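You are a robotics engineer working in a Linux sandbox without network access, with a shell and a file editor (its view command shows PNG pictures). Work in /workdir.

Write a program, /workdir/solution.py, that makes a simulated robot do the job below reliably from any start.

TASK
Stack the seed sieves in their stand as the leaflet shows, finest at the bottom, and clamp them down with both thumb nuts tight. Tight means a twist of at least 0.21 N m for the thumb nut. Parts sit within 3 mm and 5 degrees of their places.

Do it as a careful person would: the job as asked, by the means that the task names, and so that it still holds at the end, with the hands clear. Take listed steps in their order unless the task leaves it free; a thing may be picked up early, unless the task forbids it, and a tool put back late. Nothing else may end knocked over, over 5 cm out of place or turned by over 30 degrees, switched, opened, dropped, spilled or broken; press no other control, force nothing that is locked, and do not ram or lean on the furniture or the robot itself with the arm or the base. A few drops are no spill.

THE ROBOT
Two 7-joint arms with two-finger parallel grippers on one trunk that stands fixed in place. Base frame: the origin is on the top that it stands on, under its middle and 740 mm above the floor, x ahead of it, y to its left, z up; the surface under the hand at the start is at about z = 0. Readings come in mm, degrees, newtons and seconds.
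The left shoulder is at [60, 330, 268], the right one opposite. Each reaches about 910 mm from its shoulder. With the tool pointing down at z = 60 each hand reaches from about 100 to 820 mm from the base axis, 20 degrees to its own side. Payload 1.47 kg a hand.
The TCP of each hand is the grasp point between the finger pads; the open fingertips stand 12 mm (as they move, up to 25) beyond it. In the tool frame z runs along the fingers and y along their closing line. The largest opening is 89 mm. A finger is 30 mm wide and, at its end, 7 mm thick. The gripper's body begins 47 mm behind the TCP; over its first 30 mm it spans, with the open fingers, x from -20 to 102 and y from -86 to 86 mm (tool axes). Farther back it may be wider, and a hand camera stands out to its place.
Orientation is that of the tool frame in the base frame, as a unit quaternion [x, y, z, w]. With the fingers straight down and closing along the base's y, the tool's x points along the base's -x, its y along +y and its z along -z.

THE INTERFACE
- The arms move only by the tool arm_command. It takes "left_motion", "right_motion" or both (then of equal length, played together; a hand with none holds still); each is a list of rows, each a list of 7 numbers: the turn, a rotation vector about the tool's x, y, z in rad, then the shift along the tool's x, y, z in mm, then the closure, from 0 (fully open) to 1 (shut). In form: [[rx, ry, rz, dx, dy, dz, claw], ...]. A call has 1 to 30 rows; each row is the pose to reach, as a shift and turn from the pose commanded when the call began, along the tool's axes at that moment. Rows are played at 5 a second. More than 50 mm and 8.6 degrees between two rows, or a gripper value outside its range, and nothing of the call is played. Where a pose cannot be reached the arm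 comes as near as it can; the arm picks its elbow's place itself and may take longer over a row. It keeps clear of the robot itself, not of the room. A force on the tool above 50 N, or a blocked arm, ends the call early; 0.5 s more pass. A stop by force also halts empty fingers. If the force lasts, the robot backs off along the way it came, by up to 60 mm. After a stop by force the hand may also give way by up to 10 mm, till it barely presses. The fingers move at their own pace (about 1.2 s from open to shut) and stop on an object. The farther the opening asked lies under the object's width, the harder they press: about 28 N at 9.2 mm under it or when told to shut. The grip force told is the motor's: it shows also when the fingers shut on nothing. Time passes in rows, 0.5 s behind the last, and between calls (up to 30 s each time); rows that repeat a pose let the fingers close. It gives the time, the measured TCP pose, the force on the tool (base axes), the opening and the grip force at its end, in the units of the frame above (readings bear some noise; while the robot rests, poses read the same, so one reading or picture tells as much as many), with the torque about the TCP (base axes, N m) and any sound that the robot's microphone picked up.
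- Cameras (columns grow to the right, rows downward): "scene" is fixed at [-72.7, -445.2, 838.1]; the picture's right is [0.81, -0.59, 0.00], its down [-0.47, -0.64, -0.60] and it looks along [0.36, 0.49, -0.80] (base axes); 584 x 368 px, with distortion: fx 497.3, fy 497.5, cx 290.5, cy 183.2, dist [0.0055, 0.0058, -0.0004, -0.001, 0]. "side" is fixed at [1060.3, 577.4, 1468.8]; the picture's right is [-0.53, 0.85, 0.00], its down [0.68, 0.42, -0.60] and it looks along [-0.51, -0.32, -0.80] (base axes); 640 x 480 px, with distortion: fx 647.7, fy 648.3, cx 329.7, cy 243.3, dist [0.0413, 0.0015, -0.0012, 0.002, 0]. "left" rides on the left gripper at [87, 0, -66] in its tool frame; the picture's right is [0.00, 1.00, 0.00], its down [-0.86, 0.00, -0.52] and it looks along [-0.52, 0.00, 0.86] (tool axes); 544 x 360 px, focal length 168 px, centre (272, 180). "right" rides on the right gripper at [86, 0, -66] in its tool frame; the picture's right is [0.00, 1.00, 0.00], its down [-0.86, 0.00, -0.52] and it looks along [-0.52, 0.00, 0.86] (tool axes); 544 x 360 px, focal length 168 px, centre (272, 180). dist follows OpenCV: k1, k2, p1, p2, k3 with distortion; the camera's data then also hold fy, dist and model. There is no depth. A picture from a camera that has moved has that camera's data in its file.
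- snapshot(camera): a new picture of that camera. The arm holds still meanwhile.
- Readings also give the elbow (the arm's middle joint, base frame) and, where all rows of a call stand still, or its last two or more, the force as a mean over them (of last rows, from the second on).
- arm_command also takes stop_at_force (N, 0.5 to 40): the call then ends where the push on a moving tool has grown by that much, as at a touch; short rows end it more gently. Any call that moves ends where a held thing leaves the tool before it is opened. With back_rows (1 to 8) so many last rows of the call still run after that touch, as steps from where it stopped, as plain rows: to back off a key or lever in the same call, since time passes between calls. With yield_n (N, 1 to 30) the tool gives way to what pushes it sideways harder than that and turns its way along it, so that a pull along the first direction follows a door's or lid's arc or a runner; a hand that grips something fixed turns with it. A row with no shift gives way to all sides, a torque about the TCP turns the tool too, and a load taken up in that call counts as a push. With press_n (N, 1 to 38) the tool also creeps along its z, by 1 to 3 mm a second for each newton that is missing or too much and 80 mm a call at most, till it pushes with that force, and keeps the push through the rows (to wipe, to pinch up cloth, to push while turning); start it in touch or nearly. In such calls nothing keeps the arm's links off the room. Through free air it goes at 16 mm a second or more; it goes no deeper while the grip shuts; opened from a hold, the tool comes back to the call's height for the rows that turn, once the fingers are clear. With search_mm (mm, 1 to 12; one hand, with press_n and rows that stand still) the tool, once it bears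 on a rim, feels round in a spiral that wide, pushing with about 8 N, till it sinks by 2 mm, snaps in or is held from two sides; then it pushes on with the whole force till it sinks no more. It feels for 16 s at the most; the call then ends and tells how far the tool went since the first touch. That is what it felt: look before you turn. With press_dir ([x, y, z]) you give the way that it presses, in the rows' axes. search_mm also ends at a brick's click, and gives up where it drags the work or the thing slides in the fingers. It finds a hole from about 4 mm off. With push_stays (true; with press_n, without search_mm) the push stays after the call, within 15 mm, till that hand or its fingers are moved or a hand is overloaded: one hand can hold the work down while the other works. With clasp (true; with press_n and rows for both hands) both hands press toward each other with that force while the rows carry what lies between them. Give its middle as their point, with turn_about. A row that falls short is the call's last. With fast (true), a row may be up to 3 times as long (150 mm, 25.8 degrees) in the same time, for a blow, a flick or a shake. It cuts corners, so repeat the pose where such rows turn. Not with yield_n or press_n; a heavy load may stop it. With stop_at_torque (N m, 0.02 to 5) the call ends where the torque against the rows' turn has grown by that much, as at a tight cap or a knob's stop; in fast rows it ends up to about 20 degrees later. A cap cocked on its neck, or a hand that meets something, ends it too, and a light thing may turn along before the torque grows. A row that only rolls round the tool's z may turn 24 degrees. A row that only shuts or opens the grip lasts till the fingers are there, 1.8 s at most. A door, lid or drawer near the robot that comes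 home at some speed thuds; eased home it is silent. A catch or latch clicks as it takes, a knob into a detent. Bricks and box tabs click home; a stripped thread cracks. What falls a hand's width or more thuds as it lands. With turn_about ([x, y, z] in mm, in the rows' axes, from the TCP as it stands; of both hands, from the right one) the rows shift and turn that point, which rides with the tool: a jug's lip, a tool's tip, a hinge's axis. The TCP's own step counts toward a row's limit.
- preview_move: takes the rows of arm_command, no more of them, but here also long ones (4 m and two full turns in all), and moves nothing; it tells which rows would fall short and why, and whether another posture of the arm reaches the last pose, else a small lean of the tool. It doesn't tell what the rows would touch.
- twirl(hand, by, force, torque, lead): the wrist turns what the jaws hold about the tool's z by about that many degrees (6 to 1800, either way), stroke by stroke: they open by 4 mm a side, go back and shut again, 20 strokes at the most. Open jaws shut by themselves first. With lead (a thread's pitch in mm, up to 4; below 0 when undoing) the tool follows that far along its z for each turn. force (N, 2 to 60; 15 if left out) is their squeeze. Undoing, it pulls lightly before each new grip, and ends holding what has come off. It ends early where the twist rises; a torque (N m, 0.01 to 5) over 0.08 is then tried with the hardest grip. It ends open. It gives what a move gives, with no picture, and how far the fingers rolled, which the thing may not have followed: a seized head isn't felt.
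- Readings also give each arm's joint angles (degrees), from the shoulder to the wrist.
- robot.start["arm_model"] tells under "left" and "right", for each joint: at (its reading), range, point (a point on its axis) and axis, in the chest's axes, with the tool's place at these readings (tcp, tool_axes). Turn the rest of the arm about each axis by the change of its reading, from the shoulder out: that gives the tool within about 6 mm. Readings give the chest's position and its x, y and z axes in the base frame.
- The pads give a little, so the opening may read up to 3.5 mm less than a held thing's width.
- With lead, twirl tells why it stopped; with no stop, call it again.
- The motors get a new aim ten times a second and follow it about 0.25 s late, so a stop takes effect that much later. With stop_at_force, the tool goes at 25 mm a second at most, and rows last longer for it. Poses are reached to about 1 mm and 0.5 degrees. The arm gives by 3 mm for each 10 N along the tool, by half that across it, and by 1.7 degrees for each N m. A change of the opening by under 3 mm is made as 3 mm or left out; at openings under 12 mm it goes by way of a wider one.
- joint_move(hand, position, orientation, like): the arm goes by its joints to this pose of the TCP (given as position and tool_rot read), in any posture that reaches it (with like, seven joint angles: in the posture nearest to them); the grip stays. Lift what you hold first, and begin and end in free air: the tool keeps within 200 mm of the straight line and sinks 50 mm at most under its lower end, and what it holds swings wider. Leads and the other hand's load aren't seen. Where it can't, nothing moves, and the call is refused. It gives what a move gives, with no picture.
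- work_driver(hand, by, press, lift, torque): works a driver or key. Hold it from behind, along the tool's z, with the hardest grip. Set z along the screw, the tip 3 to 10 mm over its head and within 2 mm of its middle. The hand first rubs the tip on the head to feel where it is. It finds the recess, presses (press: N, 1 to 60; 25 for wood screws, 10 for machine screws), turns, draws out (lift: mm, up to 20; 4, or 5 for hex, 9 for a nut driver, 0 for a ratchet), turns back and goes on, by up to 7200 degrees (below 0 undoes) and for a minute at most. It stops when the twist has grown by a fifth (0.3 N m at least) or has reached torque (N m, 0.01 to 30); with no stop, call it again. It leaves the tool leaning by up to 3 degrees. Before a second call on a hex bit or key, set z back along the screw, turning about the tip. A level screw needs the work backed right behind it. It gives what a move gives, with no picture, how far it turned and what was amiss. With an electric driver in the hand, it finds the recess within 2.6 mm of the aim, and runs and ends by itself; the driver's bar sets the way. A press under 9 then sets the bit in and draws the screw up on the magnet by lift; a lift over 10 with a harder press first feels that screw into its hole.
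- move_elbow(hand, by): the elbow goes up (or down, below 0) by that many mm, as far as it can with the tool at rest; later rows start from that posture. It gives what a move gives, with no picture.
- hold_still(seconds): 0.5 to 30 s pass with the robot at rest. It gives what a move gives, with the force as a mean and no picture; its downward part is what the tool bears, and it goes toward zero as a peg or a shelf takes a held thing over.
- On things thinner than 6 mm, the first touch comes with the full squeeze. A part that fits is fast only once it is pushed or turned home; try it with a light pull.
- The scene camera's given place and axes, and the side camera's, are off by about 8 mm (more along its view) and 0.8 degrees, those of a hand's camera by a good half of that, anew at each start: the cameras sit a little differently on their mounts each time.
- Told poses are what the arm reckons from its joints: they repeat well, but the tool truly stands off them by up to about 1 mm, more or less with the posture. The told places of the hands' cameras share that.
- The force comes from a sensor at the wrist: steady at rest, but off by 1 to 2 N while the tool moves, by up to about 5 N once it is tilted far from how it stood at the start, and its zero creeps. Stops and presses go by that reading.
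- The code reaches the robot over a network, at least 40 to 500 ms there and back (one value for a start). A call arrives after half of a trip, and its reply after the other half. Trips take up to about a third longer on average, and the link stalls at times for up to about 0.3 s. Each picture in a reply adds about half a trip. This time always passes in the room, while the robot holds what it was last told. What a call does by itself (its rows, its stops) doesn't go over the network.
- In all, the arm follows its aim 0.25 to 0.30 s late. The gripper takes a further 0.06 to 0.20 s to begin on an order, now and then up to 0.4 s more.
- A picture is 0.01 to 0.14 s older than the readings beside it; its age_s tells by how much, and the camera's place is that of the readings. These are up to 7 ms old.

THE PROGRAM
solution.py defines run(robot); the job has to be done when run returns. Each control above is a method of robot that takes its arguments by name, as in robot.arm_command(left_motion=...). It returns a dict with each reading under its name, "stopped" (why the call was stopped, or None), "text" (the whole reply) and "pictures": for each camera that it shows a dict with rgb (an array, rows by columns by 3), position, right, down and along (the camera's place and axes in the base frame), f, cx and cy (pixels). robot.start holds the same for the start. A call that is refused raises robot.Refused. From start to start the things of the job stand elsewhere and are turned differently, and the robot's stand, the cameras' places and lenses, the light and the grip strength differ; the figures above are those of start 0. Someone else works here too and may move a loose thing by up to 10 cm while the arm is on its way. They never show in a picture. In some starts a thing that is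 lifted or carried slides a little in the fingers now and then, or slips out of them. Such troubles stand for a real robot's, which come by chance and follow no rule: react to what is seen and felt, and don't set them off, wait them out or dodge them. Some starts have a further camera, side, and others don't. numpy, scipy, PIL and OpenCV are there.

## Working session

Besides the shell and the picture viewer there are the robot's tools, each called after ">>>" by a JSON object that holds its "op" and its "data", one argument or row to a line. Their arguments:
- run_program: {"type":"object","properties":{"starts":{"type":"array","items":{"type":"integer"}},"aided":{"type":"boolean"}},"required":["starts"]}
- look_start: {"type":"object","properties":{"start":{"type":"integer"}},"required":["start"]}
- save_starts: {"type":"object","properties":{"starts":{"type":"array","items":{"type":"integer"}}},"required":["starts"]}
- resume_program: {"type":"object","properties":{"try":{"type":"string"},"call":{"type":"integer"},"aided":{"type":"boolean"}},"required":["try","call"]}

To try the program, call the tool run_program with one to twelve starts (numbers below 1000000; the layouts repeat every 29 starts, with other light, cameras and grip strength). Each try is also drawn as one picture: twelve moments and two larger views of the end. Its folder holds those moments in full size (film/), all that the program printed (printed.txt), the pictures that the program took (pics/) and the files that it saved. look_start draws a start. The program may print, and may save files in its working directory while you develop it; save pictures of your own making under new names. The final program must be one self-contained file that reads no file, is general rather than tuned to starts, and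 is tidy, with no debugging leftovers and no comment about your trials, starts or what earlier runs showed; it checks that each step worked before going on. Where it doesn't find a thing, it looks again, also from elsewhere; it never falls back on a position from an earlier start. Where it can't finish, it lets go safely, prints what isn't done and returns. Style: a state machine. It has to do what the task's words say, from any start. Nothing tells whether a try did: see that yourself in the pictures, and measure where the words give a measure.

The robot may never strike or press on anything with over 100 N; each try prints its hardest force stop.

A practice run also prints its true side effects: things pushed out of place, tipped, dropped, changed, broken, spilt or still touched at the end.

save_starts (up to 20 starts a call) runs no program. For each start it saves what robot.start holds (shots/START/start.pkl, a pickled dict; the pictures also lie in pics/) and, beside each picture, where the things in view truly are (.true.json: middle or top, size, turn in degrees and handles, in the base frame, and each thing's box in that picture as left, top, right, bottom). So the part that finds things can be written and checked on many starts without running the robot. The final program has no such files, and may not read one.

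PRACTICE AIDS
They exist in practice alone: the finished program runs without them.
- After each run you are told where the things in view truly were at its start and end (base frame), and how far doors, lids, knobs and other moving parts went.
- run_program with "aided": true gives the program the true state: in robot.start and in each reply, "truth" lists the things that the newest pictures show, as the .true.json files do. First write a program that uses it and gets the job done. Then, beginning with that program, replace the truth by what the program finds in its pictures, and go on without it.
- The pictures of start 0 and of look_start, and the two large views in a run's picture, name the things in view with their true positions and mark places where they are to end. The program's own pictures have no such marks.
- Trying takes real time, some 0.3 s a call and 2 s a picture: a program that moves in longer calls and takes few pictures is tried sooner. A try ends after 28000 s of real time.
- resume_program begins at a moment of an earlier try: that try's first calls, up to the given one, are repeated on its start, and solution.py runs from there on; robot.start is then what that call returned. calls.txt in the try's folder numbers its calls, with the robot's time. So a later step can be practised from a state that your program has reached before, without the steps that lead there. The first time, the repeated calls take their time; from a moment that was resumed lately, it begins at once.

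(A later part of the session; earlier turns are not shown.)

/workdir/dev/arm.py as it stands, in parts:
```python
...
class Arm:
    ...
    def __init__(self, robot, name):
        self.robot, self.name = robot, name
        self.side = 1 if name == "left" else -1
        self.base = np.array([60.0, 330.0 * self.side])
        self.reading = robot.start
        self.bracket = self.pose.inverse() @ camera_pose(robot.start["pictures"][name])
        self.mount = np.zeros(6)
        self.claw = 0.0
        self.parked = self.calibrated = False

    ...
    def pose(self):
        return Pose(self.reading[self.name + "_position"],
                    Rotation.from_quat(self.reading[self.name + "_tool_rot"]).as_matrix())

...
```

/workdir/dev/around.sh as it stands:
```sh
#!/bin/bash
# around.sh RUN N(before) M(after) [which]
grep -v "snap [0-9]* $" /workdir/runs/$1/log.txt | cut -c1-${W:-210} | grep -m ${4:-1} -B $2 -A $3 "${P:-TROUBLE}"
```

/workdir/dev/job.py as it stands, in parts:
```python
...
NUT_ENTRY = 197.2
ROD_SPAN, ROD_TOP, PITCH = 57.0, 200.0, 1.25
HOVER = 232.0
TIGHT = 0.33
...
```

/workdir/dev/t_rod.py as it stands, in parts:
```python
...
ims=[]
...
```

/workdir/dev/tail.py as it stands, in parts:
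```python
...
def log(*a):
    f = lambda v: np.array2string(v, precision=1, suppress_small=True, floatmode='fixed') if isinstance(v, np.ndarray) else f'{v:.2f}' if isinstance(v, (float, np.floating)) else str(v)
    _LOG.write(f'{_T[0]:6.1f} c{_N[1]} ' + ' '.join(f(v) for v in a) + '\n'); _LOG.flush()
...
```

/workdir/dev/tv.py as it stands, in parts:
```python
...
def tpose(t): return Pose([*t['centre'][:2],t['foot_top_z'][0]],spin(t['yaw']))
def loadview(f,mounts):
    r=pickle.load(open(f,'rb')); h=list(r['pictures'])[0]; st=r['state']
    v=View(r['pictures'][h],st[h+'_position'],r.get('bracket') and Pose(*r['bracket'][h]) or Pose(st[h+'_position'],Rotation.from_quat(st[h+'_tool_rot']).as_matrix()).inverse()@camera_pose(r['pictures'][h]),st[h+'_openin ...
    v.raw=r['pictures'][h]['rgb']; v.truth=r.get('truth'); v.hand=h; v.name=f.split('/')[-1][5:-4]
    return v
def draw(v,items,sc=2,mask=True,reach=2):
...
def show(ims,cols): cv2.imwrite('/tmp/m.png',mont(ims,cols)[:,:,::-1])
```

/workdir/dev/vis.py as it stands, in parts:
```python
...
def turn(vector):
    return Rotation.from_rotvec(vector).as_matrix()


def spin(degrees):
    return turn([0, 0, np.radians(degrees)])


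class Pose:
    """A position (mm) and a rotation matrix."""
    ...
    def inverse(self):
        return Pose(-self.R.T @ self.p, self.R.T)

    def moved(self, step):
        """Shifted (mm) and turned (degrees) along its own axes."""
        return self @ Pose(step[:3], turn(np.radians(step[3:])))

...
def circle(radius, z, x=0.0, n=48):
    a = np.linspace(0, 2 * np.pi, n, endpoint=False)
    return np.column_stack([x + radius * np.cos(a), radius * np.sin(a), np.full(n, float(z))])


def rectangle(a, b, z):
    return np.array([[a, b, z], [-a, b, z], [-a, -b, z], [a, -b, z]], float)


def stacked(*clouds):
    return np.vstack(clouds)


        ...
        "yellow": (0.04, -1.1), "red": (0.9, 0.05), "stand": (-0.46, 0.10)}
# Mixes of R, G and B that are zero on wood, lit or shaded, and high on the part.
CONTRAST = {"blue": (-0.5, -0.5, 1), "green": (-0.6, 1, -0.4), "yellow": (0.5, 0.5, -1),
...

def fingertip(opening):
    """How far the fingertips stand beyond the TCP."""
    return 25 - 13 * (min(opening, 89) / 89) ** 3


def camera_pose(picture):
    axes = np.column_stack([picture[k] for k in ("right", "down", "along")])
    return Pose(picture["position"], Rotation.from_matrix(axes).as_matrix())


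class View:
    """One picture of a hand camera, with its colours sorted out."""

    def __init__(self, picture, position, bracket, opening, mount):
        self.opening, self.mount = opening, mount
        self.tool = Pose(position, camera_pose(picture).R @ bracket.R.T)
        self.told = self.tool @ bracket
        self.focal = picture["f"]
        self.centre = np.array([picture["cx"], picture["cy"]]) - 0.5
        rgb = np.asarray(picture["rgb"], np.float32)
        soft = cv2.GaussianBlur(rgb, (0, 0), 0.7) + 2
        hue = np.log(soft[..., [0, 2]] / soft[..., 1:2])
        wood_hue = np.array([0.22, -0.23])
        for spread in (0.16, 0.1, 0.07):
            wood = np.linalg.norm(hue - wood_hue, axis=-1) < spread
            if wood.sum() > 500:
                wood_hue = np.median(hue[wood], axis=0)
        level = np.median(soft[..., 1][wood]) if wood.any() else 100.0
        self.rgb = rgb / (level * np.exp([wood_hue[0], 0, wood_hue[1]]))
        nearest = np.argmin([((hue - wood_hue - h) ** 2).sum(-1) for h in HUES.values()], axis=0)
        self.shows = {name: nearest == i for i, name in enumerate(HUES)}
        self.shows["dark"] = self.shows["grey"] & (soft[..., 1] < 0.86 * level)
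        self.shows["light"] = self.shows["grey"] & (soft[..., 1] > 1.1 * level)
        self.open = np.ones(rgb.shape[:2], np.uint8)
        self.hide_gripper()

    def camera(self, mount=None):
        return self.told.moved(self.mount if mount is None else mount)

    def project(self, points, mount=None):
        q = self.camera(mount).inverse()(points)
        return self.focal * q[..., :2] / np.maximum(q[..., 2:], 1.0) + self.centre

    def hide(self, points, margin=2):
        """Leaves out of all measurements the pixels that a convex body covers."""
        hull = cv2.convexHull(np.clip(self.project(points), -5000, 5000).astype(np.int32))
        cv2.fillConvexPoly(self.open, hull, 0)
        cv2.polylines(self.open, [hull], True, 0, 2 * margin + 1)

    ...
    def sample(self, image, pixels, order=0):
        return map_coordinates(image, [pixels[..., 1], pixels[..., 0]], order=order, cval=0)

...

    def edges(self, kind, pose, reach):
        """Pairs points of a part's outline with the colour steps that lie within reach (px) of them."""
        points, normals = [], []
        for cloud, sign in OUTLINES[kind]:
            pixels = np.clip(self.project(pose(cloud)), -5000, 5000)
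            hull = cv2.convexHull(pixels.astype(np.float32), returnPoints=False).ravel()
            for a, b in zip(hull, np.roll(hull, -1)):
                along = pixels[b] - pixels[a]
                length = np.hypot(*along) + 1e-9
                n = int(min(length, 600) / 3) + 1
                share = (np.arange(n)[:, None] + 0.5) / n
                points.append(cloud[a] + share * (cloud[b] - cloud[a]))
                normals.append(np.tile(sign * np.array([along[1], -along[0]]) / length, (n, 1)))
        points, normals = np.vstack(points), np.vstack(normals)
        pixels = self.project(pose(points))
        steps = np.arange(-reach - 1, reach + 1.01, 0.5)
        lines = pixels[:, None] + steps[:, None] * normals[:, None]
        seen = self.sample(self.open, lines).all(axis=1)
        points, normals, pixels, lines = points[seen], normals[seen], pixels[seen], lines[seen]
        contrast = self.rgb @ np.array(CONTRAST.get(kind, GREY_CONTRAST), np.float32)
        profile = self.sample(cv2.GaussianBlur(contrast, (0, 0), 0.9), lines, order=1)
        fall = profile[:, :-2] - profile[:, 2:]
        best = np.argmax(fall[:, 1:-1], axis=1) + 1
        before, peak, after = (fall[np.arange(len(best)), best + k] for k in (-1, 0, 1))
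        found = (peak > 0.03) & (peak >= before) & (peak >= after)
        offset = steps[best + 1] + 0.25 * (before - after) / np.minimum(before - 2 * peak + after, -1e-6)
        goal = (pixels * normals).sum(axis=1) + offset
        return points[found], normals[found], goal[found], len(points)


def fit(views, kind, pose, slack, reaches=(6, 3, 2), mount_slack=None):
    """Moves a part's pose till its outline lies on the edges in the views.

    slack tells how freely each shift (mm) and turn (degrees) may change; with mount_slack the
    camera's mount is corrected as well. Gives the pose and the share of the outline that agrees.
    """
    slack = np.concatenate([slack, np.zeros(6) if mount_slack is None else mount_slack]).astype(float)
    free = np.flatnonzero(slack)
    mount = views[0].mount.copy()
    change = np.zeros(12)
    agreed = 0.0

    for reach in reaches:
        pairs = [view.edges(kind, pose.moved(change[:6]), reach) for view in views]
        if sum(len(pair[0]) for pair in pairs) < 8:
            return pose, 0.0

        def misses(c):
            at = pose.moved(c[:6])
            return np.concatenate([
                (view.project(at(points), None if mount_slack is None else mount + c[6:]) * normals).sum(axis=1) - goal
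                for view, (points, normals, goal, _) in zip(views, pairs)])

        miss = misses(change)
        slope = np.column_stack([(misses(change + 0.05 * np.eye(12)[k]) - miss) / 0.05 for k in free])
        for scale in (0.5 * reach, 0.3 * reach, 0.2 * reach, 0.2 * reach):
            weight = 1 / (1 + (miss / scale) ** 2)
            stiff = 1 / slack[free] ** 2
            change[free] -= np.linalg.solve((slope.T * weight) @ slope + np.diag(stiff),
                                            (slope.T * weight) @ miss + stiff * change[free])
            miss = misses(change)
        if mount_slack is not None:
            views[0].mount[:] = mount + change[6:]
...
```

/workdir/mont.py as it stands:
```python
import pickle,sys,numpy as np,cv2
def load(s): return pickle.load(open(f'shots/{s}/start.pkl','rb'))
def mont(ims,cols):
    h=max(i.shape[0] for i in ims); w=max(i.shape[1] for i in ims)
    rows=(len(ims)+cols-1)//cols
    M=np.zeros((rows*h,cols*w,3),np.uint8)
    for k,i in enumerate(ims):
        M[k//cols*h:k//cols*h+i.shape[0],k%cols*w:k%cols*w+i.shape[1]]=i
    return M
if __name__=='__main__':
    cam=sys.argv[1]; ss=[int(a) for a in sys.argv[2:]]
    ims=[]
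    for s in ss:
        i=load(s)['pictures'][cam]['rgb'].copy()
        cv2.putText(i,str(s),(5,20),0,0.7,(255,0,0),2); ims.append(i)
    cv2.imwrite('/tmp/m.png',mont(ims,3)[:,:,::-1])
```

```bash
cd /workdir; echo S5; dev/around.sh 022_start5 9 0; P="TROUBLE stopped" dev/around.sh 022_start5 6 14; echo S6; dev/around.sh 022_start6 6 12; echo S7; dev/around.sh 022_start7 9 0; echo S3; dev/around.sh 022_start3 8 0; grep twirl runs/022_start0/log.txt | cut -c1-140
```

```text
S5
 239.4 c158   seen [228.4 -31.4   0.0] 0.00 0.81
 239.4 c158 == take red
 241.4 c160    snap 50 truth [230.0, -32.0, 18.0] y-26.0 t0 
 241.4 c160   grip [-0.6  0.0 28.1] 77.20
 243.8 c162    snap 51 truth [229.0, -31.0, 252.0] y-26.0 t0 
 243.8 c162   held [-0.8 -0.6  0.6] 0.46 0.98 77.20
 243.8 c162 == carry red
 246.0 c164    snap 52 truth [371.0, 100.0, 242.0] y-59.0 t1 
 246.0 c164   held [ 0.3 -0.4  2.9] 4.92 0.57 76.80
 246.0 c164   TROUBLE the part has shifted in the fingers
 348.1 c257    snap 69 truth [316.0, 424.0, 18.0] y77.0 t0 
 348.1 c257   grip [-0.1  0.0 36.9] 17.90
 350.5 c259    snap 70 truth [315.0, 425.0, 242.0] y77.0 t0 
 350.5 c259   held [-0.8 -0.3  1.1] 1.53 0.90 17.90
 350.5 c259 == carry lid
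 352.2 c260    ! arm_command stopped in row 5 (left hand): the held thing left the tool; the commanded pose is now the measured one
 352.2 c260   TROUBLE stopped in row 5 (left hand): the held thing left the tool; the commanded pose is now the measured one
 352.2 c260 == recover lid
 355.3 c262 == survey lid
 361.6 c265    snap 71 truth [363.0, 353.0, 18.0] y61.0 t0 
 364.2 c267    snap 72 truth [363.0, 353.0, 18.0] y61.0 t0 
 375.4 c272    snap 73 truth [363.0, 353.0, 18.0] y61.0 t0 
 378.0 c274    snap 74 truth [363.0, 353.0, 18.0] y61.0 t0 
 378.0 c274   found stand [372.0  99.3   0.0] -88.79 0.84 0.61
 378.0 c274   found leaflet [688.3 412.5   0.0] -78.71 0.92 0.17
 378.0 c274   found leaflet [644.8 401.7   0.0] -77.23 0.90 0.18
 378.0 c274   found leaflet [512.9 156.6   0.0] 2.48 0.89 0.59
 378.0 c274   found lid [362.7 352.4   0.0] 0.00 0.96 0.90
 378.0 c274   found bar [207.6  95.7   0.0] -39.13 0.98 0.91
 378.0 c274   found nut [270.3 275.3   0.0] 0.00 1.00 0.92
 378.0 c274   found nut [ 348.2 -278.8    0.0] 0.00 0.99 0.92
S6
 280.3 c221    snap 58 truth [147.0, -197.0, 18.0] y-130.0 t0 
 280.3 c221   grip [ 6.6  0.0 31.0] 78.00
 282.6 c223    snap 59 truth [154.0, -135.0, 248.0] y-126.0 t1 
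 282.6 c223   held [-0.3  0.0  1.0] 14.18 0.99 77.50
 282.6 c223 == move_aside red
 290.1 c226    ! arm_command stopped in row 6 (right hand): the held thing left the tool; the commanded pose is now the measured one
 290.1 c226   TROUBLE stopped in row 6 (right hand): the held thing left the tool; the commanded pose is now the measured one
 290.1 c226 == recover red
 292.3 c227 == move_aside red
 306.7 c233 == choose red
 310.3 c236   grasp red right [  4.0 448.2  28.0  29.7   0.0]
 310.3 c236 == approach red
 313.1 c238    snap 60 truth [514.0, -360.0, 18.0] y167.0 t0 
 313.1 c238   seen [ 514.3 -360.0    0.0] 13.72 0.97
 315.3 c240    snap 61 truth [514.0, -360.0, 18.0] y167.0 t0 
 315.3 c240   seen [ 514.6 -359.8    0.0] 13.72 0.93
 319.0 c243    snap 62 truth [514.0, -360.0, 18.0] y167.0 t0 
 319.0 c243   seen [ 514.7 -359.6    0.0] 13.72 0.78
 319.0 c243 == take red
S7
 151.6 c84   grip [ 0.1  0.0 28.2] 77.70
 154.4 c86    snap 27 truth [350.0, 266.0, 251.0] y90.0 t0 
 154.4 c86   held [-0.1  0.2 -0.1] 0.18 0.99 77.70
 154.4 c86 == carry blue
 157.9 c88    snap 28 truth [370.0, -50.0, 251.0] y74.0 t0 
 157.9 c88   held [-0.2  0.1 -0.1] 0.45 0.95 77.70
 157.9 c88   stand [370.1 -50.5   0.0] -89.97 0.96
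 159.7 c89 == seat blue
 161.1 c90    ! arm_command heard: thud | stopped in row 4 (left hand): the held thing left the tool; the commanded pose is now the measured one
 161.1 c90   TROUBLE stopped in row 4 (left hand): the held thing left the tool; the commanded pose is now the measured one
S3
 446.4 c248 == seat nut
 447.9 c250    snap 79 truth [370.0, -56.0, 225.0] y-118.0 t0 
 447.9 c250   held [ 0.0 -0.0 -0.0] 0.23 0.97 32.00
 456.6 c254   seat nut True [  1.0  -0.1 197.0] [0.7, -2.3, 1.0]
 461.4 c256   pull True [ 0.4 -0.6 -0.7] [0.0 0.0 0.0]
 462.9 c257 == run_down nut
 526.9 c258    ! twirl fingers rolled: 900.0 | strokes: 7
 597.7 c259    ! twirl fingers rolled: 776.0 | strokes: 8 | stopped: it turns too hard, or the strokes slip, at about 0.43 N m
 597.7 c259   TROUBLE it turns too hard, or the strokes slip, at about 0.43 N m
 692.9 c471    ! twirl fingers rolled: 900.0 | strokes: 7
 757.5 c472    ! twirl fingers rolled: 900.0 | strokes: 7
 871.1 c505    ! twirl fingers rolled: 900.0 | strokes: 6
 935.6 c506    ! twirl fingers rolled: 900.0 | strokes: 6
 968.0 c516    ! twirl fingers rolled: 229.0 | strokes: 3 | stopped: the twist at the wrist rose to the torque asked for
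1004.3 c526    ! twirl fingers rolled: 118.0 | strokes: 3 | stopped: it turns too hard, or the strokes slip, at about 0.28 N m
1063.6 c549    ! twirl fingers rolled: 41.0 | strokes: 2 | stopped: the twist at the wrist rose to the torque asked for
1090.0 c559    ! twirl fingers rolled: 1.0 | strokes: 2 | stopped: the twist at the wrist rose to the torque asked for
```

```bash
cd /workdir; grep -E "mount|  stand" runs/022_start8/log.txt | head -16 | cut -c8-100; grep mount runs/022_start[0-7]/log.txt | cut -c10-17,33-120; sed -n '224,233p' runs/022_start6/calls.txt | tr '\n' ';'; grep -E "check|  seat" runs/022_start8/log.txt | head -22 | cut -c8-70 | paste - -; grep -m3 -A0 "truth.*22[0-9].0\]" runs/022_start8/log.txt; ls runs/022_start3/film
```

```text
c30   mount [ 1.2 -2.4 -6.1 -0.1  0.1  0.1] [369.6   0.4   0.0] -90.42 0.98
c46   mount [ 5.4 -4.3 -3.3 -0.3 -0.3 -0.3] [368.5   1.4   0.0] -89.57 0.97
c62   stand [369.7   0.1   0.0] -90.45 0.99
c134   stand [369.1   1.2   0.0] -89.66 0.96
c159   stand [369.7   0.4   0.0] -90.37 0.99
c184   stand [368.4   1.0   0.0] -89.64 0.99
c209   stand [369.4   0.4   0.0] -90.38 0.99
c234   stand [368.3   1.2   0.0] -89.60 0.97
c262   stand [369.6   0.1   0.0] -90.37 0.98
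c291   stand [369.6   0.2   0.0] -90.40 1.00
c328   stand [368.2   1.3   0.0] -89.98 1.00
c399   stand [368.1   1.2   0.0] -90.03 1.00
c466   stand [368.2   1.2   0.0] -90.03 1.00
c548   stand [368.1   1.1   0.0] -90.06 1.00
c619   stand [368.1   1.1   0.0] -90.05 1.00
c694   stand [368.1   1.1   0.0] -90.06 1.00
start0/l32   mount [ 4.0  1.2  3.9 -0.0 -0.1 -0.1] [270.1  50.1   0.0] -90.04 0.96
start0/l48   mount [-0.7  4.6 -1.6 -0.3 -0.1 -0.1] [269.8  49.6   0.0] -89.84 0.98
start1/l31   mount [-1.8  4.8  4.4 -0.1  0.3  0.2] [320.0  49.8   0.0] -90.11 0.96
start1/l47   mount [ 0.4  1.7 -0.6 -0.9 -0.5 -0.2] [319.2  50.4   0.0] -89.77 0.98
start2/l31   mount [ 6.5 -2.7  2.7  0.3  0.5  0.2] [370.3  -0.4   0.0] -90.05 0.97
start2/l47   mount [-0.4 -2.0  6.1 -0.0  0.4  0.3] [369.9  -0.7   0.0] -90.62 0.97
start3/l31   mount [-0.0  0.8 -3.0 -0.5 -0.2 -0.2] [369.1   1.0   0.0] -89.98 0.97
start3/l47   mount [-1.7  5.2 -1.5 -0.2  0.0  0.0] [369.6   0.4   0.0] -89.91 0.96
start5/l31   mount [-1.8 -3.3 -0.4 -0.1  0.2  0.2] [369.1 100.2   0.0] -90.36 0.97
start5/l47   mount [ 0.4  3.4 -5.6  0.0  0.2  0.1] [370.3  99.9   0.0] -89.74 0.97
start6/l31   mount [ 0.5 -1.6  1.1 -0.1 -0.2 -0.1] [320.1 -49.6   0.0] -89.61 0.98
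start6/l47   mount [-2.4 -5.4 -3.1  0.3 -0.0  0.0] [319.9 -49.8   0.0] -90.09 0.97
start7/l31   mount [-0.5 -2.3 -8.5  0.3  0.5  0.4] [369.7 -49.5   0.0] -89.80 0.97
start7/l47   mount [-0.8  0.6  7.6 -0.3  0.4  0.2] [370.3 -49.9   0.0] -89.94 0.97
224 286.7 s arm_command;225 288.7 s arm_command;226 290.1 s arm_command;227 292.3 s arm_command;228 293.7 s arm_command;229 295.7 s arm_command;230 300.9 s arm_command;231 303.3 s arm_command;232 304.7 s arm_command;233 306.7 s arm_command;c67   seat pan True [-0.5  0.2 16.0] [-0.1, -0.4, 0.6]	c67 == check pan
c70   check [-1.3  0.2  0.9] 0.36 0.97	c139   seat blue True [-0.2  0.5 46.0] [-0.4, 0.0, 0.2]
c139 == check blue	c142   check [ 0.4 -0.1  1.0] 0.25 0.96
c164   seat green True [-0.2 -0.2 76.1] [-0.6, -0.2, 0.4]	c164 == check green
c167   check [-0.3 -1.0  0.1] 0.84 0.97	c189   seat yellow True [ -0.2   0.6 106.0] [0.0, 0.3, 0.4]
c189 == check yellow	c192   check [-0.5 -0.1 -0.9] 0.98 0.90
c214   seat red True [  0.4   0.8 136.1] [-0.5, 0.2, 0.3]	c214 == check red
c217   check [ 0.7 -0.1 -0.1] 0.43 1.00	c239   seat lid True [  0.2   0.4 166.0] [-0.1, 0.0, 0.8]
c239 == check lid	c242   check [ 0.1 -0.8 -0.8] 0.86 1.00
c268   seat bar True [ -0.3   0.1 175.9] [0.0, 0.2, 0.2]	c268 == check bar
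c271   check [-0.1  0.0 -0.2] 0.31 0.85	c299   seat nut True [  0.9   0.0 196.9] [-0.7, -2.0, -3.4]
 376.8 c265    snap 75 truth [370.0, 0.0, 220.0] y-90.0 t0 
--
 421.2 c294    snap 84 truth [370.0, -56.0, 225.0] y175.0 t1 
--
 604.8 c331    snap 93 truth [368.0, 60.0, 224.0] y29.0 t1 
00_0s.png
01_26s.png
02_79s.png
03_105s.png
04_151s.png
05_188s.png
06_262s.png
07_328s.png
08_457s.png
09_667s.png
10_928s.png
11_986s.png
```

```bash
cd /workdir; cat dev/t_rod.py; cat >> dev/tv.py <<'E'
def state(run,after):
    s=pickle.load(open(f'/workdir/runs/{run}/states.pkl','rb')); c=min(k for k in s if k>=after); return s[c]
def mounts_of(run,after=60): return {a['name']:a['mount'].copy() for a in state(run,after)[2]}
def snap(run,n,M): return loadview(glob.glob(f'/workdir/runs/{run}/snap_{n:03d}*')[0],M)
def crop(v,point,K=6,h=150,w=150,marks=(),im=None):
    im=cv2.resize(v.raw,None,fx=K,fy=K,interpolation=cv2.INTER_CUBIC) if im is None else im
    for pts,c in marks:
        for p in v.project(pts): cv2.circle(im,tuple(((p+.5)*K-.5).round().astype(int)),1,c,-1)
    c=(v.project(np.array(point,float))*K).astype(int); im=cv2.copyMakeBorder(im,h,h,w,w,0); c=np.clip(c,0,[im.shape[1]-2*w,im.shape[0]-2*h])
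    return im[c[1]:c[1]+2*h,c[0]:c[0]+2*w]
E
cat > /tmp/a.py <<'E'
import sys; sys.path.insert(0,'dev')
from tv import *
run='022_start8'; M=mounts_of(run); S=Pose([368.5,1.4,0],spin(-89.57)); ims=[]
for side in (1,-1):
  for n in range(10,14):
    v=snap(run,n,M); R=S@Pose([57*side,0,0])
    ims.append(crop(v,R([0,0,190]),10,170,170,[(R(circle(3.3,200,n=12)),(255,0,0)),(R(circle(4,170,n=12)),(0,255,0))]))
print(v.hand)
show(ims,4)
E
python3 /tmp/a.py
```

```text
from tv import *
OUTLINES['rod']=[(stacked(circle(4,0,n=16),circle(4,-21,n=16)),1)]; CONTRAST['rod']=(0,-0.5,1)
ims=[]
for s in (1,2,3,5,8,9,11,12,13):
    M={'left':np.zeros(6),'right':np.zeros(6)}
    for h in M:
        V=[loadview(f,M) for f in sorted(glob.glob(f'/workdir/runs/011_start{s}/snap_*_{h}_c*.pkl'))]
        T=tpose([t for t in V[0].truth if 'stand' in t['name']][0])
        P,q=fit(V,'stand',T.moved(np.array([3,-3,0,0,0,2.])),[20,20,0,0,0,10],(10,6,3,2,2),[5,5,5,.5,.5,.5])
        m0=M[h].copy()
        P2,q=fit(V,'stand',P,[20,20,0,1,1,10],(2,2,2),[5,5,5,.5,.5,.5])
        out=f'{s} {h[0]} err {P.p[:2]-T.p[:2]} tiltfit rodshift {(P2([0,0,200])-P([0,0,200]))[:2]} dm {M[h]-m0}'
        M[h][:]=m0
        for sg in(1,-1):
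            R0=Pose(P([57*sg,0,200])); R1,q=fit(V[:5],'rod',R0,[3,3,3,0,0,0],(3,2,2)); out+=f' rod {R1.p-R0.p} {q:.2f}'
            if s in(1,8) and sg==1:
                for v in V[:5]:
                    c=v.project(R1([0,0,-8])).round().astype(int); im=draw(v,[('rod',R1)],8,False)
                    im=cv2.copyMakeBorder(im,200,200,200,200,0); ims.append(im[c[1]*8+40:c[1]*8+360,c[0]*8+40:c[0]*8+360])
        print(out)
show(ims,5)
left
```

View /tmp/m.png

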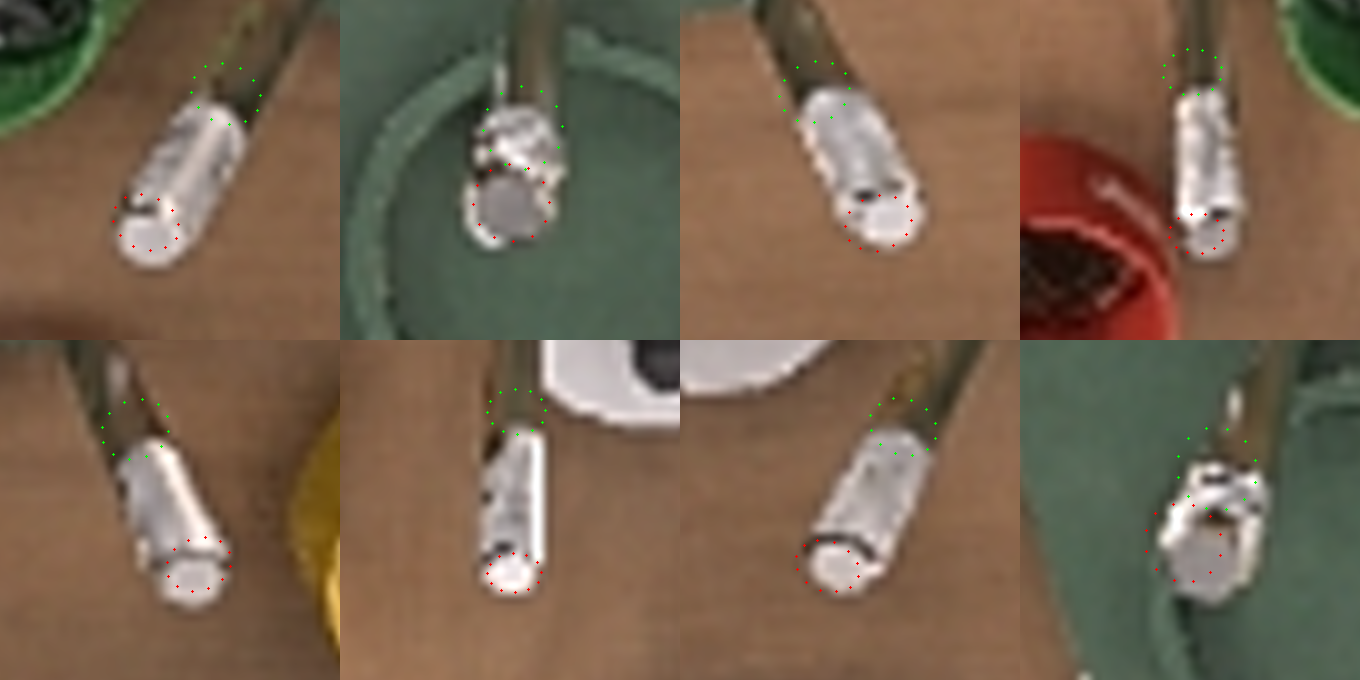

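```bash
cd /workdir/dev; python3 - <<'E'
s=open('vis.py').read()
def rep(a,b):
    global s
    assert s.count(a)==1,(s.count(a),a)
    s=s.replace(a,b)
a=s.index("# Mixes of R, G and B"); b=s.index("def fingertip(")
s=s[:a]+'''# Mixes of R, G and B that are higher on a part than on what lies round it.
CONTRAST = {"blue": (-0.5, -0.5, 1), "green": (-0.6, 1, -0.4), "yellow": (0.5, 0.5, -1), "red": (1, -1, 0),
            "stand": (-1, 1, 0), "grey": (-1, 0, 1), "black": (-1, 0, 0.3), "bright": (0, -0.3, 1)}
SIEVES = ("blue", "green", "yellow", "red")
ROD_SPAN, ROD_TOP = 57.0, 200.0

# The outline of each thing: points that span a convex piece, the piece's contrast, and -1 for a hole.
OUTLINES = {kind: [(stacked(circle(39, 36), circle(39, 6)), kind, 1)] for kind in SIEVES}
OUTLINES.update(
    pan=[(circle(39, 36), "grey", 1)],
    lid=[(circle(39, 10), "grey", 1)],
    bar=[(rectangle(72, 16, 14), "grey", 1), (circle(4.8, 14, ROD_SPAN), "grey", -1),
         (circle(4.8, 14, -ROD_SPAN), "grey", -1), (circle(10.5, 14), "grey", -1)],
    nut=[(stacked(circle(13.8, 23), circle(15.2, 21), circle(15.2, 7), circle(11, 0)), "black", 1)],
    leaflet=[(np.array([[0, 210, 0], [0, -210, 0], [165, -210, 265], [165, 210, 265]], float), "grey", 1)],
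    stand=[(stacked(rectangle(84, 59, 16), rectangle(85, 60, 14), rectangle(85, 60, 1)), "stand", 1)],
    rods=[(stacked(circle(3.8, ROD_TOP - 0.5, x, 16), circle(4, ROD_TOP - 21, x, 16)), "bright", 1)
          for x in (ROD_SPAN, -ROD_SPAN)],
)
OUTLINES["stand with rods"] = OUTLINES["stand"] + OUTLINES["rods"]


'''+s[b:]
a=s.index("    def edges(self, kind"); b=s.index("def fit(views")
s=s[:a]+'''    def outline(self, cloud, pose):
        """Points along the outline of a convex piece, with their outward normals in the picture."""
        pixels = np.clip(self.project(pose(cloud)), -5000, 5000)
        hull = cv2.convexHull(pixels.astype(np.float32), returnPoints=False).ravel()
        points, normals = [], []
        for a, b in zip(hull, np.roll(hull, -1)):
            along = pixels[b] - pixels[a]
            length = np.hypot(*along) + 1e-9
            n = int(min(length, 600) / 3) + 1
            share = (np.arange(n)[:, None] + 0.5) / n
            points.append(cloud[a] + share * (cloud[b] - cloud[a]))
            normals.append(np.tile(np.array([along[1], -along[0]]) / length, (n, 1)))
        return np.vstack(points), np.vstack(normals)

    def edges(self, kind, pose, reach):
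        """Pairs points of a thing's outline with the colour steps that lie within reach (px) of them.

        Gives the points, their normals, the steps' places along these, and how many points were in sight.
        """
        steps = np.arange(-reach - 1, reach + 1.01, 0.5)
        pieces = []
        for cloud, contrast, sign in OUTLINES[kind]:
            points, normals = self.outline(cloud, pose)
            lines = self.project(pose(points))[:, None] + sign * steps[:, None] * normals[:, None]
            image = cv2.GaussianBlur(self.rgb @ np.array(CONTRAST[contrast], np.float32), (0, 0), 0.9)
            seen = self.sample(self.open, lines).all(axis=1)
            pieces.append((points[seen], sign * normals[seen], self.sample(image, lines[seen], order=1)))
        points, normals, profile = (np.vstack(arrays) for arrays in zip(*pieces))
        fall = profile[:, :-2] - profile[:, 2:]
        best = np.argmax(fall[:, 1:-1], axis=1) + 1
        before, peak, after = (fall[np.arange(len(best)), best + k] for k in (-1, 0, 1))
        found = (peak > 0.03) & (peak >= before) & (peak >= after)
        offset = steps[best + 1] + 0.25 * (before - after) / np.minimum(before - 2 * peak + after, -1e-6)
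        goal = (self.project(pose(points)) * normals).sum(axis=1) + offset
        return points[found], normals[found], goal[found], len(points)


'''+s[b:]
open('vis.py','w').write(s)
s=open('job.py').read()
rep("ROD_SPAN, ROD_TOP, PITCH = 57.0, 200.0, 1.25\n","PITCH = 1.25\n")
open('job.py','w').write(s)
E
cat > t_cal3.py <<'E'
from tv import *
for s in (0,1,2,3,5,6,7,8):
    run=f'022_start{s}'; M={'left':np.zeros(6),'right':np.zeros(6)}
    for ns in (range(5,10),range(10,15)):
        V=[snap(run,n,M) for n in ns]; h=V[0].hand
        T=tpose([t for t in V[0].truth if 'stand' in t['name']][0]); sl=[5,5,5,.5,.5,.5]
        P,q=fit(V,'stand',T,[20,20,0,0,0,10],(10,6,3,2,2),sl); m0=M[h].copy()
        R,qr=fit(V[:4],'rods',P,[3,3,3,0,0,2],(4,3,2,2))
        P2,q2=fit(V,'stand with rods',P,[20,20,1,1,1,10],(4,3,2,2),sl)
        per=[(fit([v],'rods',P2,[3,3,0,0,0,0],(3,2,2))[0].p-P2.p)[:2] for v in V[:4]]
        print(s,h[0],'rods-plate',R.p-P.p,f'{R.yaw-P.yaw:.2f} {qr:.2f}','| top shift',(P2([0,0,200])-P([0,0,200])),f'tilt {P2.tilt:.2f} q {q2:.2f}','dm',M[h]-m0,'per-view rms',f'{np.sqrt(np.mean(np.square(per))):.2f}')
E
python3 t_cal3.py
```

```text
0 r rods-plate [-0.12  0.02 -1.54] 0.09 0.93 | top shift [-0.13 -0.05 -0.04] tilt 0.06 q 0.95 dm [ 0.2   0.73 -0.19  0.1  -0.06  0.07] per-view rms 0.13
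0 l rods-plate [ 0.01  0.35 -1.95] 0.20 0.90 | top shift [ 0.05  0.38 -0.04] tilt 0.07 q 0.95 dm [-0.03  0.95 -0.1   0.14 -0.01  0.05] per-view rms 0.30
1 r rods-plate [-0.01  0.   -1.29] -0.03 0.88 | top shift [-0.05 -0.16 -0.03] tilt 0.01 q 0.94 dm [ 0.31  0.51 -0.07  0.07 -0.08  0.1 ] per-view rms 0.21
1 l rods-plate [ 0.06 -0.11 -1.57] -0.04 0.91 | top shift [ 0.15 -0.08 -0.03] tilt 0.08 q 0.95 dm [ 0.09  0.67 -0.19  0.09 -0.04  0.06] per-view rms 0.27
2 r rods-plate [-0.14 -0.09 -0.83] 0.13 0.91 | top shift [-0.13 -0.13 -0.02] tilt 0.04 q 0.96 dm [-0.29  0.27 -0.11  0.04  0.07 -0.06] per-view rms 0.09
2 l rods-plate [-0.29  0.12 -1.59] 0.00 0.89 | top shift [-0.28  0.19 -0.01] tilt 0.05 q 0.97 dm [ 0.48  0.77 -0.23  0.11 -0.08  0.01] per-view rms 0.27
3 r rods-plate [ 0.2  -0.23 -1.66] -0.19 0.88 | top shift [ 0.33 -0.46 -0.04] tilt 0.08 q 0.96 dm [ 0.85  0.81 -0.2   0.11 -0.14  0.  ] per-view rms 0.30
3 l rods-plate [ 0.   -0.11 -2.  ] -0.02 0.95 | top shift [ 0.08 -0.08  0.01] tilt 0.10 q 0.95 dm [-0.13  1.04 -0.25  0.14  0.01  0.02] per-view rms 0.26
5 r rods-plate [ 0.25 -0.03 -1.4 ] -0.07 0.89 | top shift [ 0.38 -0.08 -0.02] tilt 0.09 q 0.95 dm [ 0.4   0.46 -0.33  0.05 -0.03 -0.08] per-view rms 0.24
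5 l rods-plate [-0.17  0.16 -1.47] -0.22 0.97 | top shift [-0.15  0.21 -0.05] tilt 0.03 q 0.96 dm [ 0.16  0.8  -0.19  0.11 -0.03  0.01] per-view rms 0.16
6 r rods-plate [-0.06 -0.22 -1.68] -0.01 0.93 | top shift [-0.01 -0.24 -0.02] tilt 0.04 q 0.96 dm [ 0.11  0.76 -0.34  0.1  -0.02  0.  ] per-view rms 0.17
6 l rods-plate [-0.17 -0.1  -1.32] 0.07 0.90 | top shift [-0.16 -0.12 -0.  ] tilt 0.04 q 0.97 dm [ 0.3   0.66 -0.31  0.08 -0.03 -0.05] per-view rms 0.26
7 r rods-plate [-0.21 -0.32 -2.09] -0.02 0.93 | top shift [-0.15 -0.3  -0.07] tilt 0.01 q 0.96 dm [ 0.06  1.25 -0.2   0.18  0.02 -0.09] per-view rms 0.29
7 l rods-plate [-0.11  0.01 -1.04] -0.06 0.92 | top shift [-0.04  0.14 -0.  ] tilt 0.03 q 0.95 dm [-0.12  0.38 -0.19  0.05  0.02  0.01] per-view rms 0.14
8 r rods-plate [ 0.25 -0.14 -1.63] 0.10 0.92 | top shift [ 0.27 -0.27 -0.01] tilt 0.08 q 0.97 dm [ 0.2   0.83 -0.25  0.11 -0.01 -0.07] per-view rms 0.25
8 l rods-plate [ 0.82 -0.49  0.28] 0.33 0.74 | top shift [ 0.95 -0.55 -0.  ] tilt 0.25 q 0.96 dm [-0.63 -0.59 -0.37 -0.11  0.06  0.12] per-view rms 0.28
```

```bash
cd /workdir/dev; cat > /tmp/a.py <<'E'
import sys; sys.path.insert(0,'/workdir/dev')
from tv import *
import vis
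run='022_start8'; M=mounts_of(run)
for n in range(10,15):
    v=snap(run,n,M); T=tpose([t for t in v.truth if 'stand' in t['name']][0])
    P,q=fit([v],'stand',T,[20,20,0,0,0,10]); R,qr=fit([v],'rods',T,[3,3,0,0,0,2],(4,3,2,2))
    r=pickle.load(open(glob.glob(f'/workdir/runs/{run}/snap_{n:03d}*')[0],'rb'))
    print(n,P.p,f'{P.yaw:.2f} {q:.2f}',R.p,f'{R.yaw:.2f} {qr:.2f}',v.tool.p,f'{v.tool.tilt:.2f}',camera_pose(r['pictures']['left']).p-v.told.p,r['state']['left_joint angles'])
for top,rt,bot in ((199.5,3.8,179),(199,3.8,177),(200,3.2,177),(200,3.2,176)):
    vis.OUTLINES['rods'][:]=[(stacked(circle(rt,top,x,16),circle(4,top-1,x,16),circle(4,bot,x,16)),'bright',1) for x in (57,-57)]
    D=[]
    for s in (0,1,2,3,5,6,7):
        run=f'022_start{s}'; M=mounts_of(run)
        for ns in (range(5,9),range(10,14)):
            V=[snap(run,n,M) for n in ns]; T=tpose([t for t in V[0].truth if 'stand' in t['name']][0])
            R,qr=fit(V,'rods',T,[3,3,3,0,0,2],(4,3,2,2)); D.append([R.p[2],qr,np.median(fit.miss),np.median(abs(fit.miss))])
    print(top,rt,bot,np.mean(D,0),np.std(D,0))
E
python3 /tmp/a.py
```

```text
10 [368.5    1.37   0.  ] -89.48 1.00 [369.81   1.7    0.  ] -89.68 0.92 [370.1   1.  280. ] 0.33 [ 0.13  0.14 -0.23] [28.5, -5.2, 17.3, 113.9, 1.9, 71.1, -131.4]
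11 [368.47   1.39   0.  ] -89.63 0.99 [368.63   1.54   0.  ] -89.36 0.91 [369.8  -0.3 280.4] 0.25 [ 0.24 -0.01  0.2 ] [25.1, -5.1, 21.0, 113.6, 1.8, 71.2, -46.5]
12 [368.17   1.46   0.  ] -89.51 0.93 [368.99   0.31   0.  ] -89.32 0.96 [370.    0.1 279.8] 0.23 [0.02 0.39 0.44] [21.4, -5.4, 24.4, 113.8, 2.3, 71.1, 38.1]
13 [368.58   1.52   0.  ] -89.57 0.99 [369.9    0.08   0.  ] -89.70 0.95 [369.6   0.7 279.7] 0.18 [0.01 0.73 0.09] [17.4, -5.8, 28.1, 114.1, 3.0, 70.9, 122.8]
14 [368.5   1.4   0. ] -89.59 0.96 [370.   0.   0.] -90.00 0.00 [367.7   1.9 104.9] 0.18 [0.27 0.11 0.28] [24.1, 7.2, 22.9, 131.0, -4.2, 42.4, -7.7]
199.5 3.8 179 [-1.64  0.91 -0.09  0.36] [0.39 0.03 0.06 0.05]
199 3.8 177 [-0.54  0.9   0.08  0.32] [0.29 0.03 0.07 0.05]
200 3.2 177 [-0.7   0.89  0.11  0.33] [0.26 0.03 0.07 0.06]
200 3.2 176 [-0.49  0.88  0.25  0.39] [0.23 0.04 0.07 0.05]
```

```bash
cd /workdir/dev; python3 - <<'E'
s=open('vis.py').read()
def rep(a,b):
    global s
    assert s.count(a)==1,(s.count(a),a)
    s=s.replace(a,b)
rep("circle(3.8, ROD_TOP - 0.5, x, 16), circle(4, ROD_TOP - 21, x, 16)","circle(3.8, ROD_TOP - 1.4, x, 16), circle(4, ROD_TOP - 23.4, x, 16)")
rep('''    """One picture of a hand camera, with its colours sorted out."""
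''','''    """One picture of a hand camera, with its colours sorted out.

    The mount corrects the camera's told place: a shift (mm) and a turn (degrees) along its own axes,
    then a tilt (degrees) of the whole hand about the base's x and y.
    """
''')
rep('''        self.opening, self.mount = opening, mount
        self.tool = Pose(position, camera_pose(picture).R @ bracket.R.T)
        self.told = self.tool @ bracket
''','''        self.bracket, self.opening, self.mount = bracket, opening, mount
        self.tool = Pose(position, camera_pose(picture).R @ bracket.R.T)
''')
rep('''        return self.told.moved(self.mount if mount is None else mount)
''','''        mount = self.mount if mount is None else mount
        tool = Pose(self.tool.p, turn(np.radians([mount[6], mount[7], 0])) @ self.tool.R)
        return (tool @ self.bracket).moved(mount[:6])
''')
rep("np.zeros(6) if mount_slack is None","np.zeros(8) if mount_slack is None")
rep("change = np.zeros(12)","change = np.zeros(14)")
rep("np.eye(12)[k]","np.eye(14)[k]")
open('vis.py','w').write(s)
s=open('arm.py').read()
rep("self.mount = np.zeros(6)","self.mount = np.zeros(8)")
open('arm.py','w').write(s)
s=open('tv.py').read()
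rep("{a['name']:a['mount'].copy() for","{a['name']:np.r_[a['mount'],0,0][:8] for")
open('tv.py','w').write(s)
E
cat > t_cal3.py <<'E'
from tv import *
import re
D=[]
for s in (0,1,2,3,5,6,7,8):
    run=f'022_start{s}'; M={'left':np.zeros(8),'right':np.zeros(8)}; old=mounts_of(run,100); out={}
    for ns in (range(5,10),range(10,15)):
        V=[snap(run,n,M) for n in ns]; h=V[0].hand
        T=tpose([t for t in V[0].truth if 'stand' in t['name']][0]); sl=[5,5,5,.5,.5,.5,.2,.2]
        P,q=fit(V[:4],'stand',T.moved(np.array([3,3,0,0,0,1.])),[20,20,0,0,0,10],(10,6,3,2),sl[:6]+[0,0])
        P,q=fit(V[:4],'stand with rods',P,[20,20,0,0,0,10],(7,4,3,2,2),sl); m4=M[h].copy()
        P5,q5=fit(V,'stand with rods',P,[20,20,0,0,0,10],(3,2,2),sl); m5=M[h].copy(); M[h][:]=m4
        out[h]=f'{s} {h[0]} q {q:.2f} err {(P.p-T.p)[:2]} tilt {m4[6:]} m4-old {(m4-old[h])[:3]} m5-m4 {(m5-m4)[:3]}'; D.append((m4-old[h])[:3])
    L=open(f'/workdir/runs/{run}/log.txt').read().split('== carry nut')[1:3]
    for seg in L:
        ns=[int(x) for x in re.findall(r'snap (\d+)',seg)[:2]]; V=[snap(run,n,M) for n in ns]; h=V[0].hand
        T=tpose([t for t in V[0].truth if 'stand' in t['name']][0]); tb=tpose([t for t in V[0].truth if 'bar' in t['name']][0])
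        B,qb=fit(V,'bar',T@Pose([0,0,176]),[3,3,0,0,0,2],(4,3,2,2))
        N,qn=fit(V[1:],'nut',V[1].tool@Pose([0,0,30],np.diag([1.,-1,-1])),[3,3,0,0,0,0])
        for v in V: v.hide(T(stacked(circle(41,16),circle(41,180)))); v.hide(T(stacked(rectangle(73,17,176),rectangle(73,17,215))))
        P,q=fit(V,'stand',T,[5,5,0,0,0,2],(6,3,2,2))
        out[h]+=f' | bar-plate {(B.p-P.p)[:2]} true {(tb.p-T.p)[:2]} nut {(V[1].tool.inverse()@N).p[:2]}'
    for h in out: print(out[h])
print(np.mean(D,0),np.std(D,0))
E
python3 t_cal3.py
```

```text
0 r q 0.96 err [-0.1  0.2] tilt [0.02 0.03] m4-old [0.13 0.08 0.16] m5-m4 [-0.02 -0.08 -0.21] | bar-plate [0.61 0.62] true [1. 0.] nut [-0.33  0.14]
0 l q 0.96 err [-0.17  0.11] tilt [ 0.1 -0. ] m4-old [-0.27  0.77  0.34] m5-m4 [-0.01 -0.02 -0.19] | bar-plate [0.57 0.37] true [1. 1.] nut [-0.64 -0.24]
1 r q 0.94 err [-0.02 -0.22] tilt [-0.    0.01] m4-old [ 0.37 -0.1   0.13] m5-m4 [-0.33  0.11 -0.1 ] | bar-plate [ 0.03 -0.92] true [ 0. -1.] nut [-0.39  0.14]
1 l q 0.96 err [-0.62  0.26] tilt [-0.03 -0.04] m4-old [-0.27  0.28 -0.06] m5-m4 [ 0.16 -0.24 -0.07] | bar-plate [-0.03 -0.99] true [ 0. -1.] nut [-0.17 -0.17]
2 r q 0.97 err [ 0.17 -0.36] tilt [0.01 0.03] m4-old [-0.3  -0.63 -0.09] m5-m4 [0.2  0.3  0.16] | bar-plate [-0.15 -0.55] true [0. 0.] nut [-0.42  0.  ]
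2 l q 0.97 err [-0.51 -0.55] tilt [0.02 0.09] m4-old [0.93 0.03 0.17] m5-m4 [-0.26  0.13  0.04] | bar-plate [-0.23 -0.69] true [0. 0.] nut [-0.63 -0.25]
3 r q 0.97 err [-0.49  0.55] tilt [-0.07 -0.09] m4-old [1.22 0.17 0.19] m5-m4 [-0.19  0.04 -0.15] | bar-plate [0.83 0.28] true [1. 0.] nut [-0.42  0.03]
3 l q 0.96 err [-0.32  0.18] tilt [-0.04 -0.02] m4-old [-0.28  0.61  0.32] m5-m4 [ 0.12 -0.27 -0.41] | bar-plate [1.06 0.12] true [1. 0.] nut [-1.2   0.12]
5 r q 0.97 err [-0.56  0.07] tilt [-0.02 -0.07] m4-old [ 0.9  -0.17 -0.02] m5-m4 [-0.17  0.03 -0.07] | bar-plate [-0.02  0.05] true [0. 0.] nut [-0.77  0.32] | bar-plate [-0.05  0.22] true [0. 0.] nut [-0.23  0.57]
5 l q 0.97 err [0.06 0.13] tilt [0.03 0.04] m4-old [0.28 0.15 0.27] m5-m4 [-0.02  0.08 -0.16]
6 r q 0.97 err [0.   0.07] tilt [-0.05  0.02] m4-old [-0.01  0.04 -0.27] m5-m4 [0.11 0.2  0.33] | bar-plate [0.32 0.48] true [0. 1.] nut [-0.49 -0.13]
6 l q 0.96 err [-0.35 -0.13] tilt [-0.07  0.06] m4-old [ 0.81 -0.22 -0.28] m5-m4 [-0.12  0.04  0.24] | bar-plate [0.43 0.69] true [0. 0.] nut [-0.92  0.23]
7 r q 0.96 err [-0.46  0.22] tilt [-0.04  0.02] m4-old [0.5  0.75 0.12] m5-m4 [-0.18 -0.04 -0.04]
7 l q 0.96 err [0.13 0.11] tilt [-0.    0.04] m4-old [-0.18 -0.42  0.05] m5-m4 [ 0.14  0.2  -0.  ]
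8 r q 0.97 err [-0.08  0.06] tilt [-0.04 -0.07] m4-old [0.65 0.19 0.12] m5-m4 [-0.05 -0.02 -0.06] | bar-plate [0.26 0.35] true [0. 0.] nut [-0.51  0.04]
8 l q 0.97 err [-0.25  0.71] tilt [-0.14 -0.26] m4-old [-1.21 -1.9  -0.33] m5-m4 [ 0.19  0.01 -0.06] | bar-plate [0.16 0.1 ] true [0. 0.] nut [ 1.83 -0.07]
[ 0.2  -0.03  0.05] [0.61 0.61 0.2 ]
```

```bash
cd /workdir; cat > /tmp/a.py <<'E'
import sys; sys.path.insert(0,'/workdir/dev')
from tv import *
ims=[]
for run,n,k in (('022_start1',18,'pan'),('022_start1',19,'pan'),('022_start1',20,'pan'),('022_start5',52,'red'),('022_start5',70,'lid'),('022_start6',59,'red')):
    M=mounts_of(run,100); v=snap(run,n,M)
    P=v.tool@Pose([0,0,37 if k=='lid' else 28.2],np.diag([1.,-1,-1]))
    if run[-1]=='6': P=Pose(v.tool([6.6,0,31]),spin(v.tool.yaw))
    ims.append(crop(v,P([0,0,18]),3,230,250,im=cv2.dilate(draw(v,[(k,P)],3,reach=4),np.ones((2,2)))))
show(ims,3)
E
python3 /tmp/a.py
```

```text
(no output)
```

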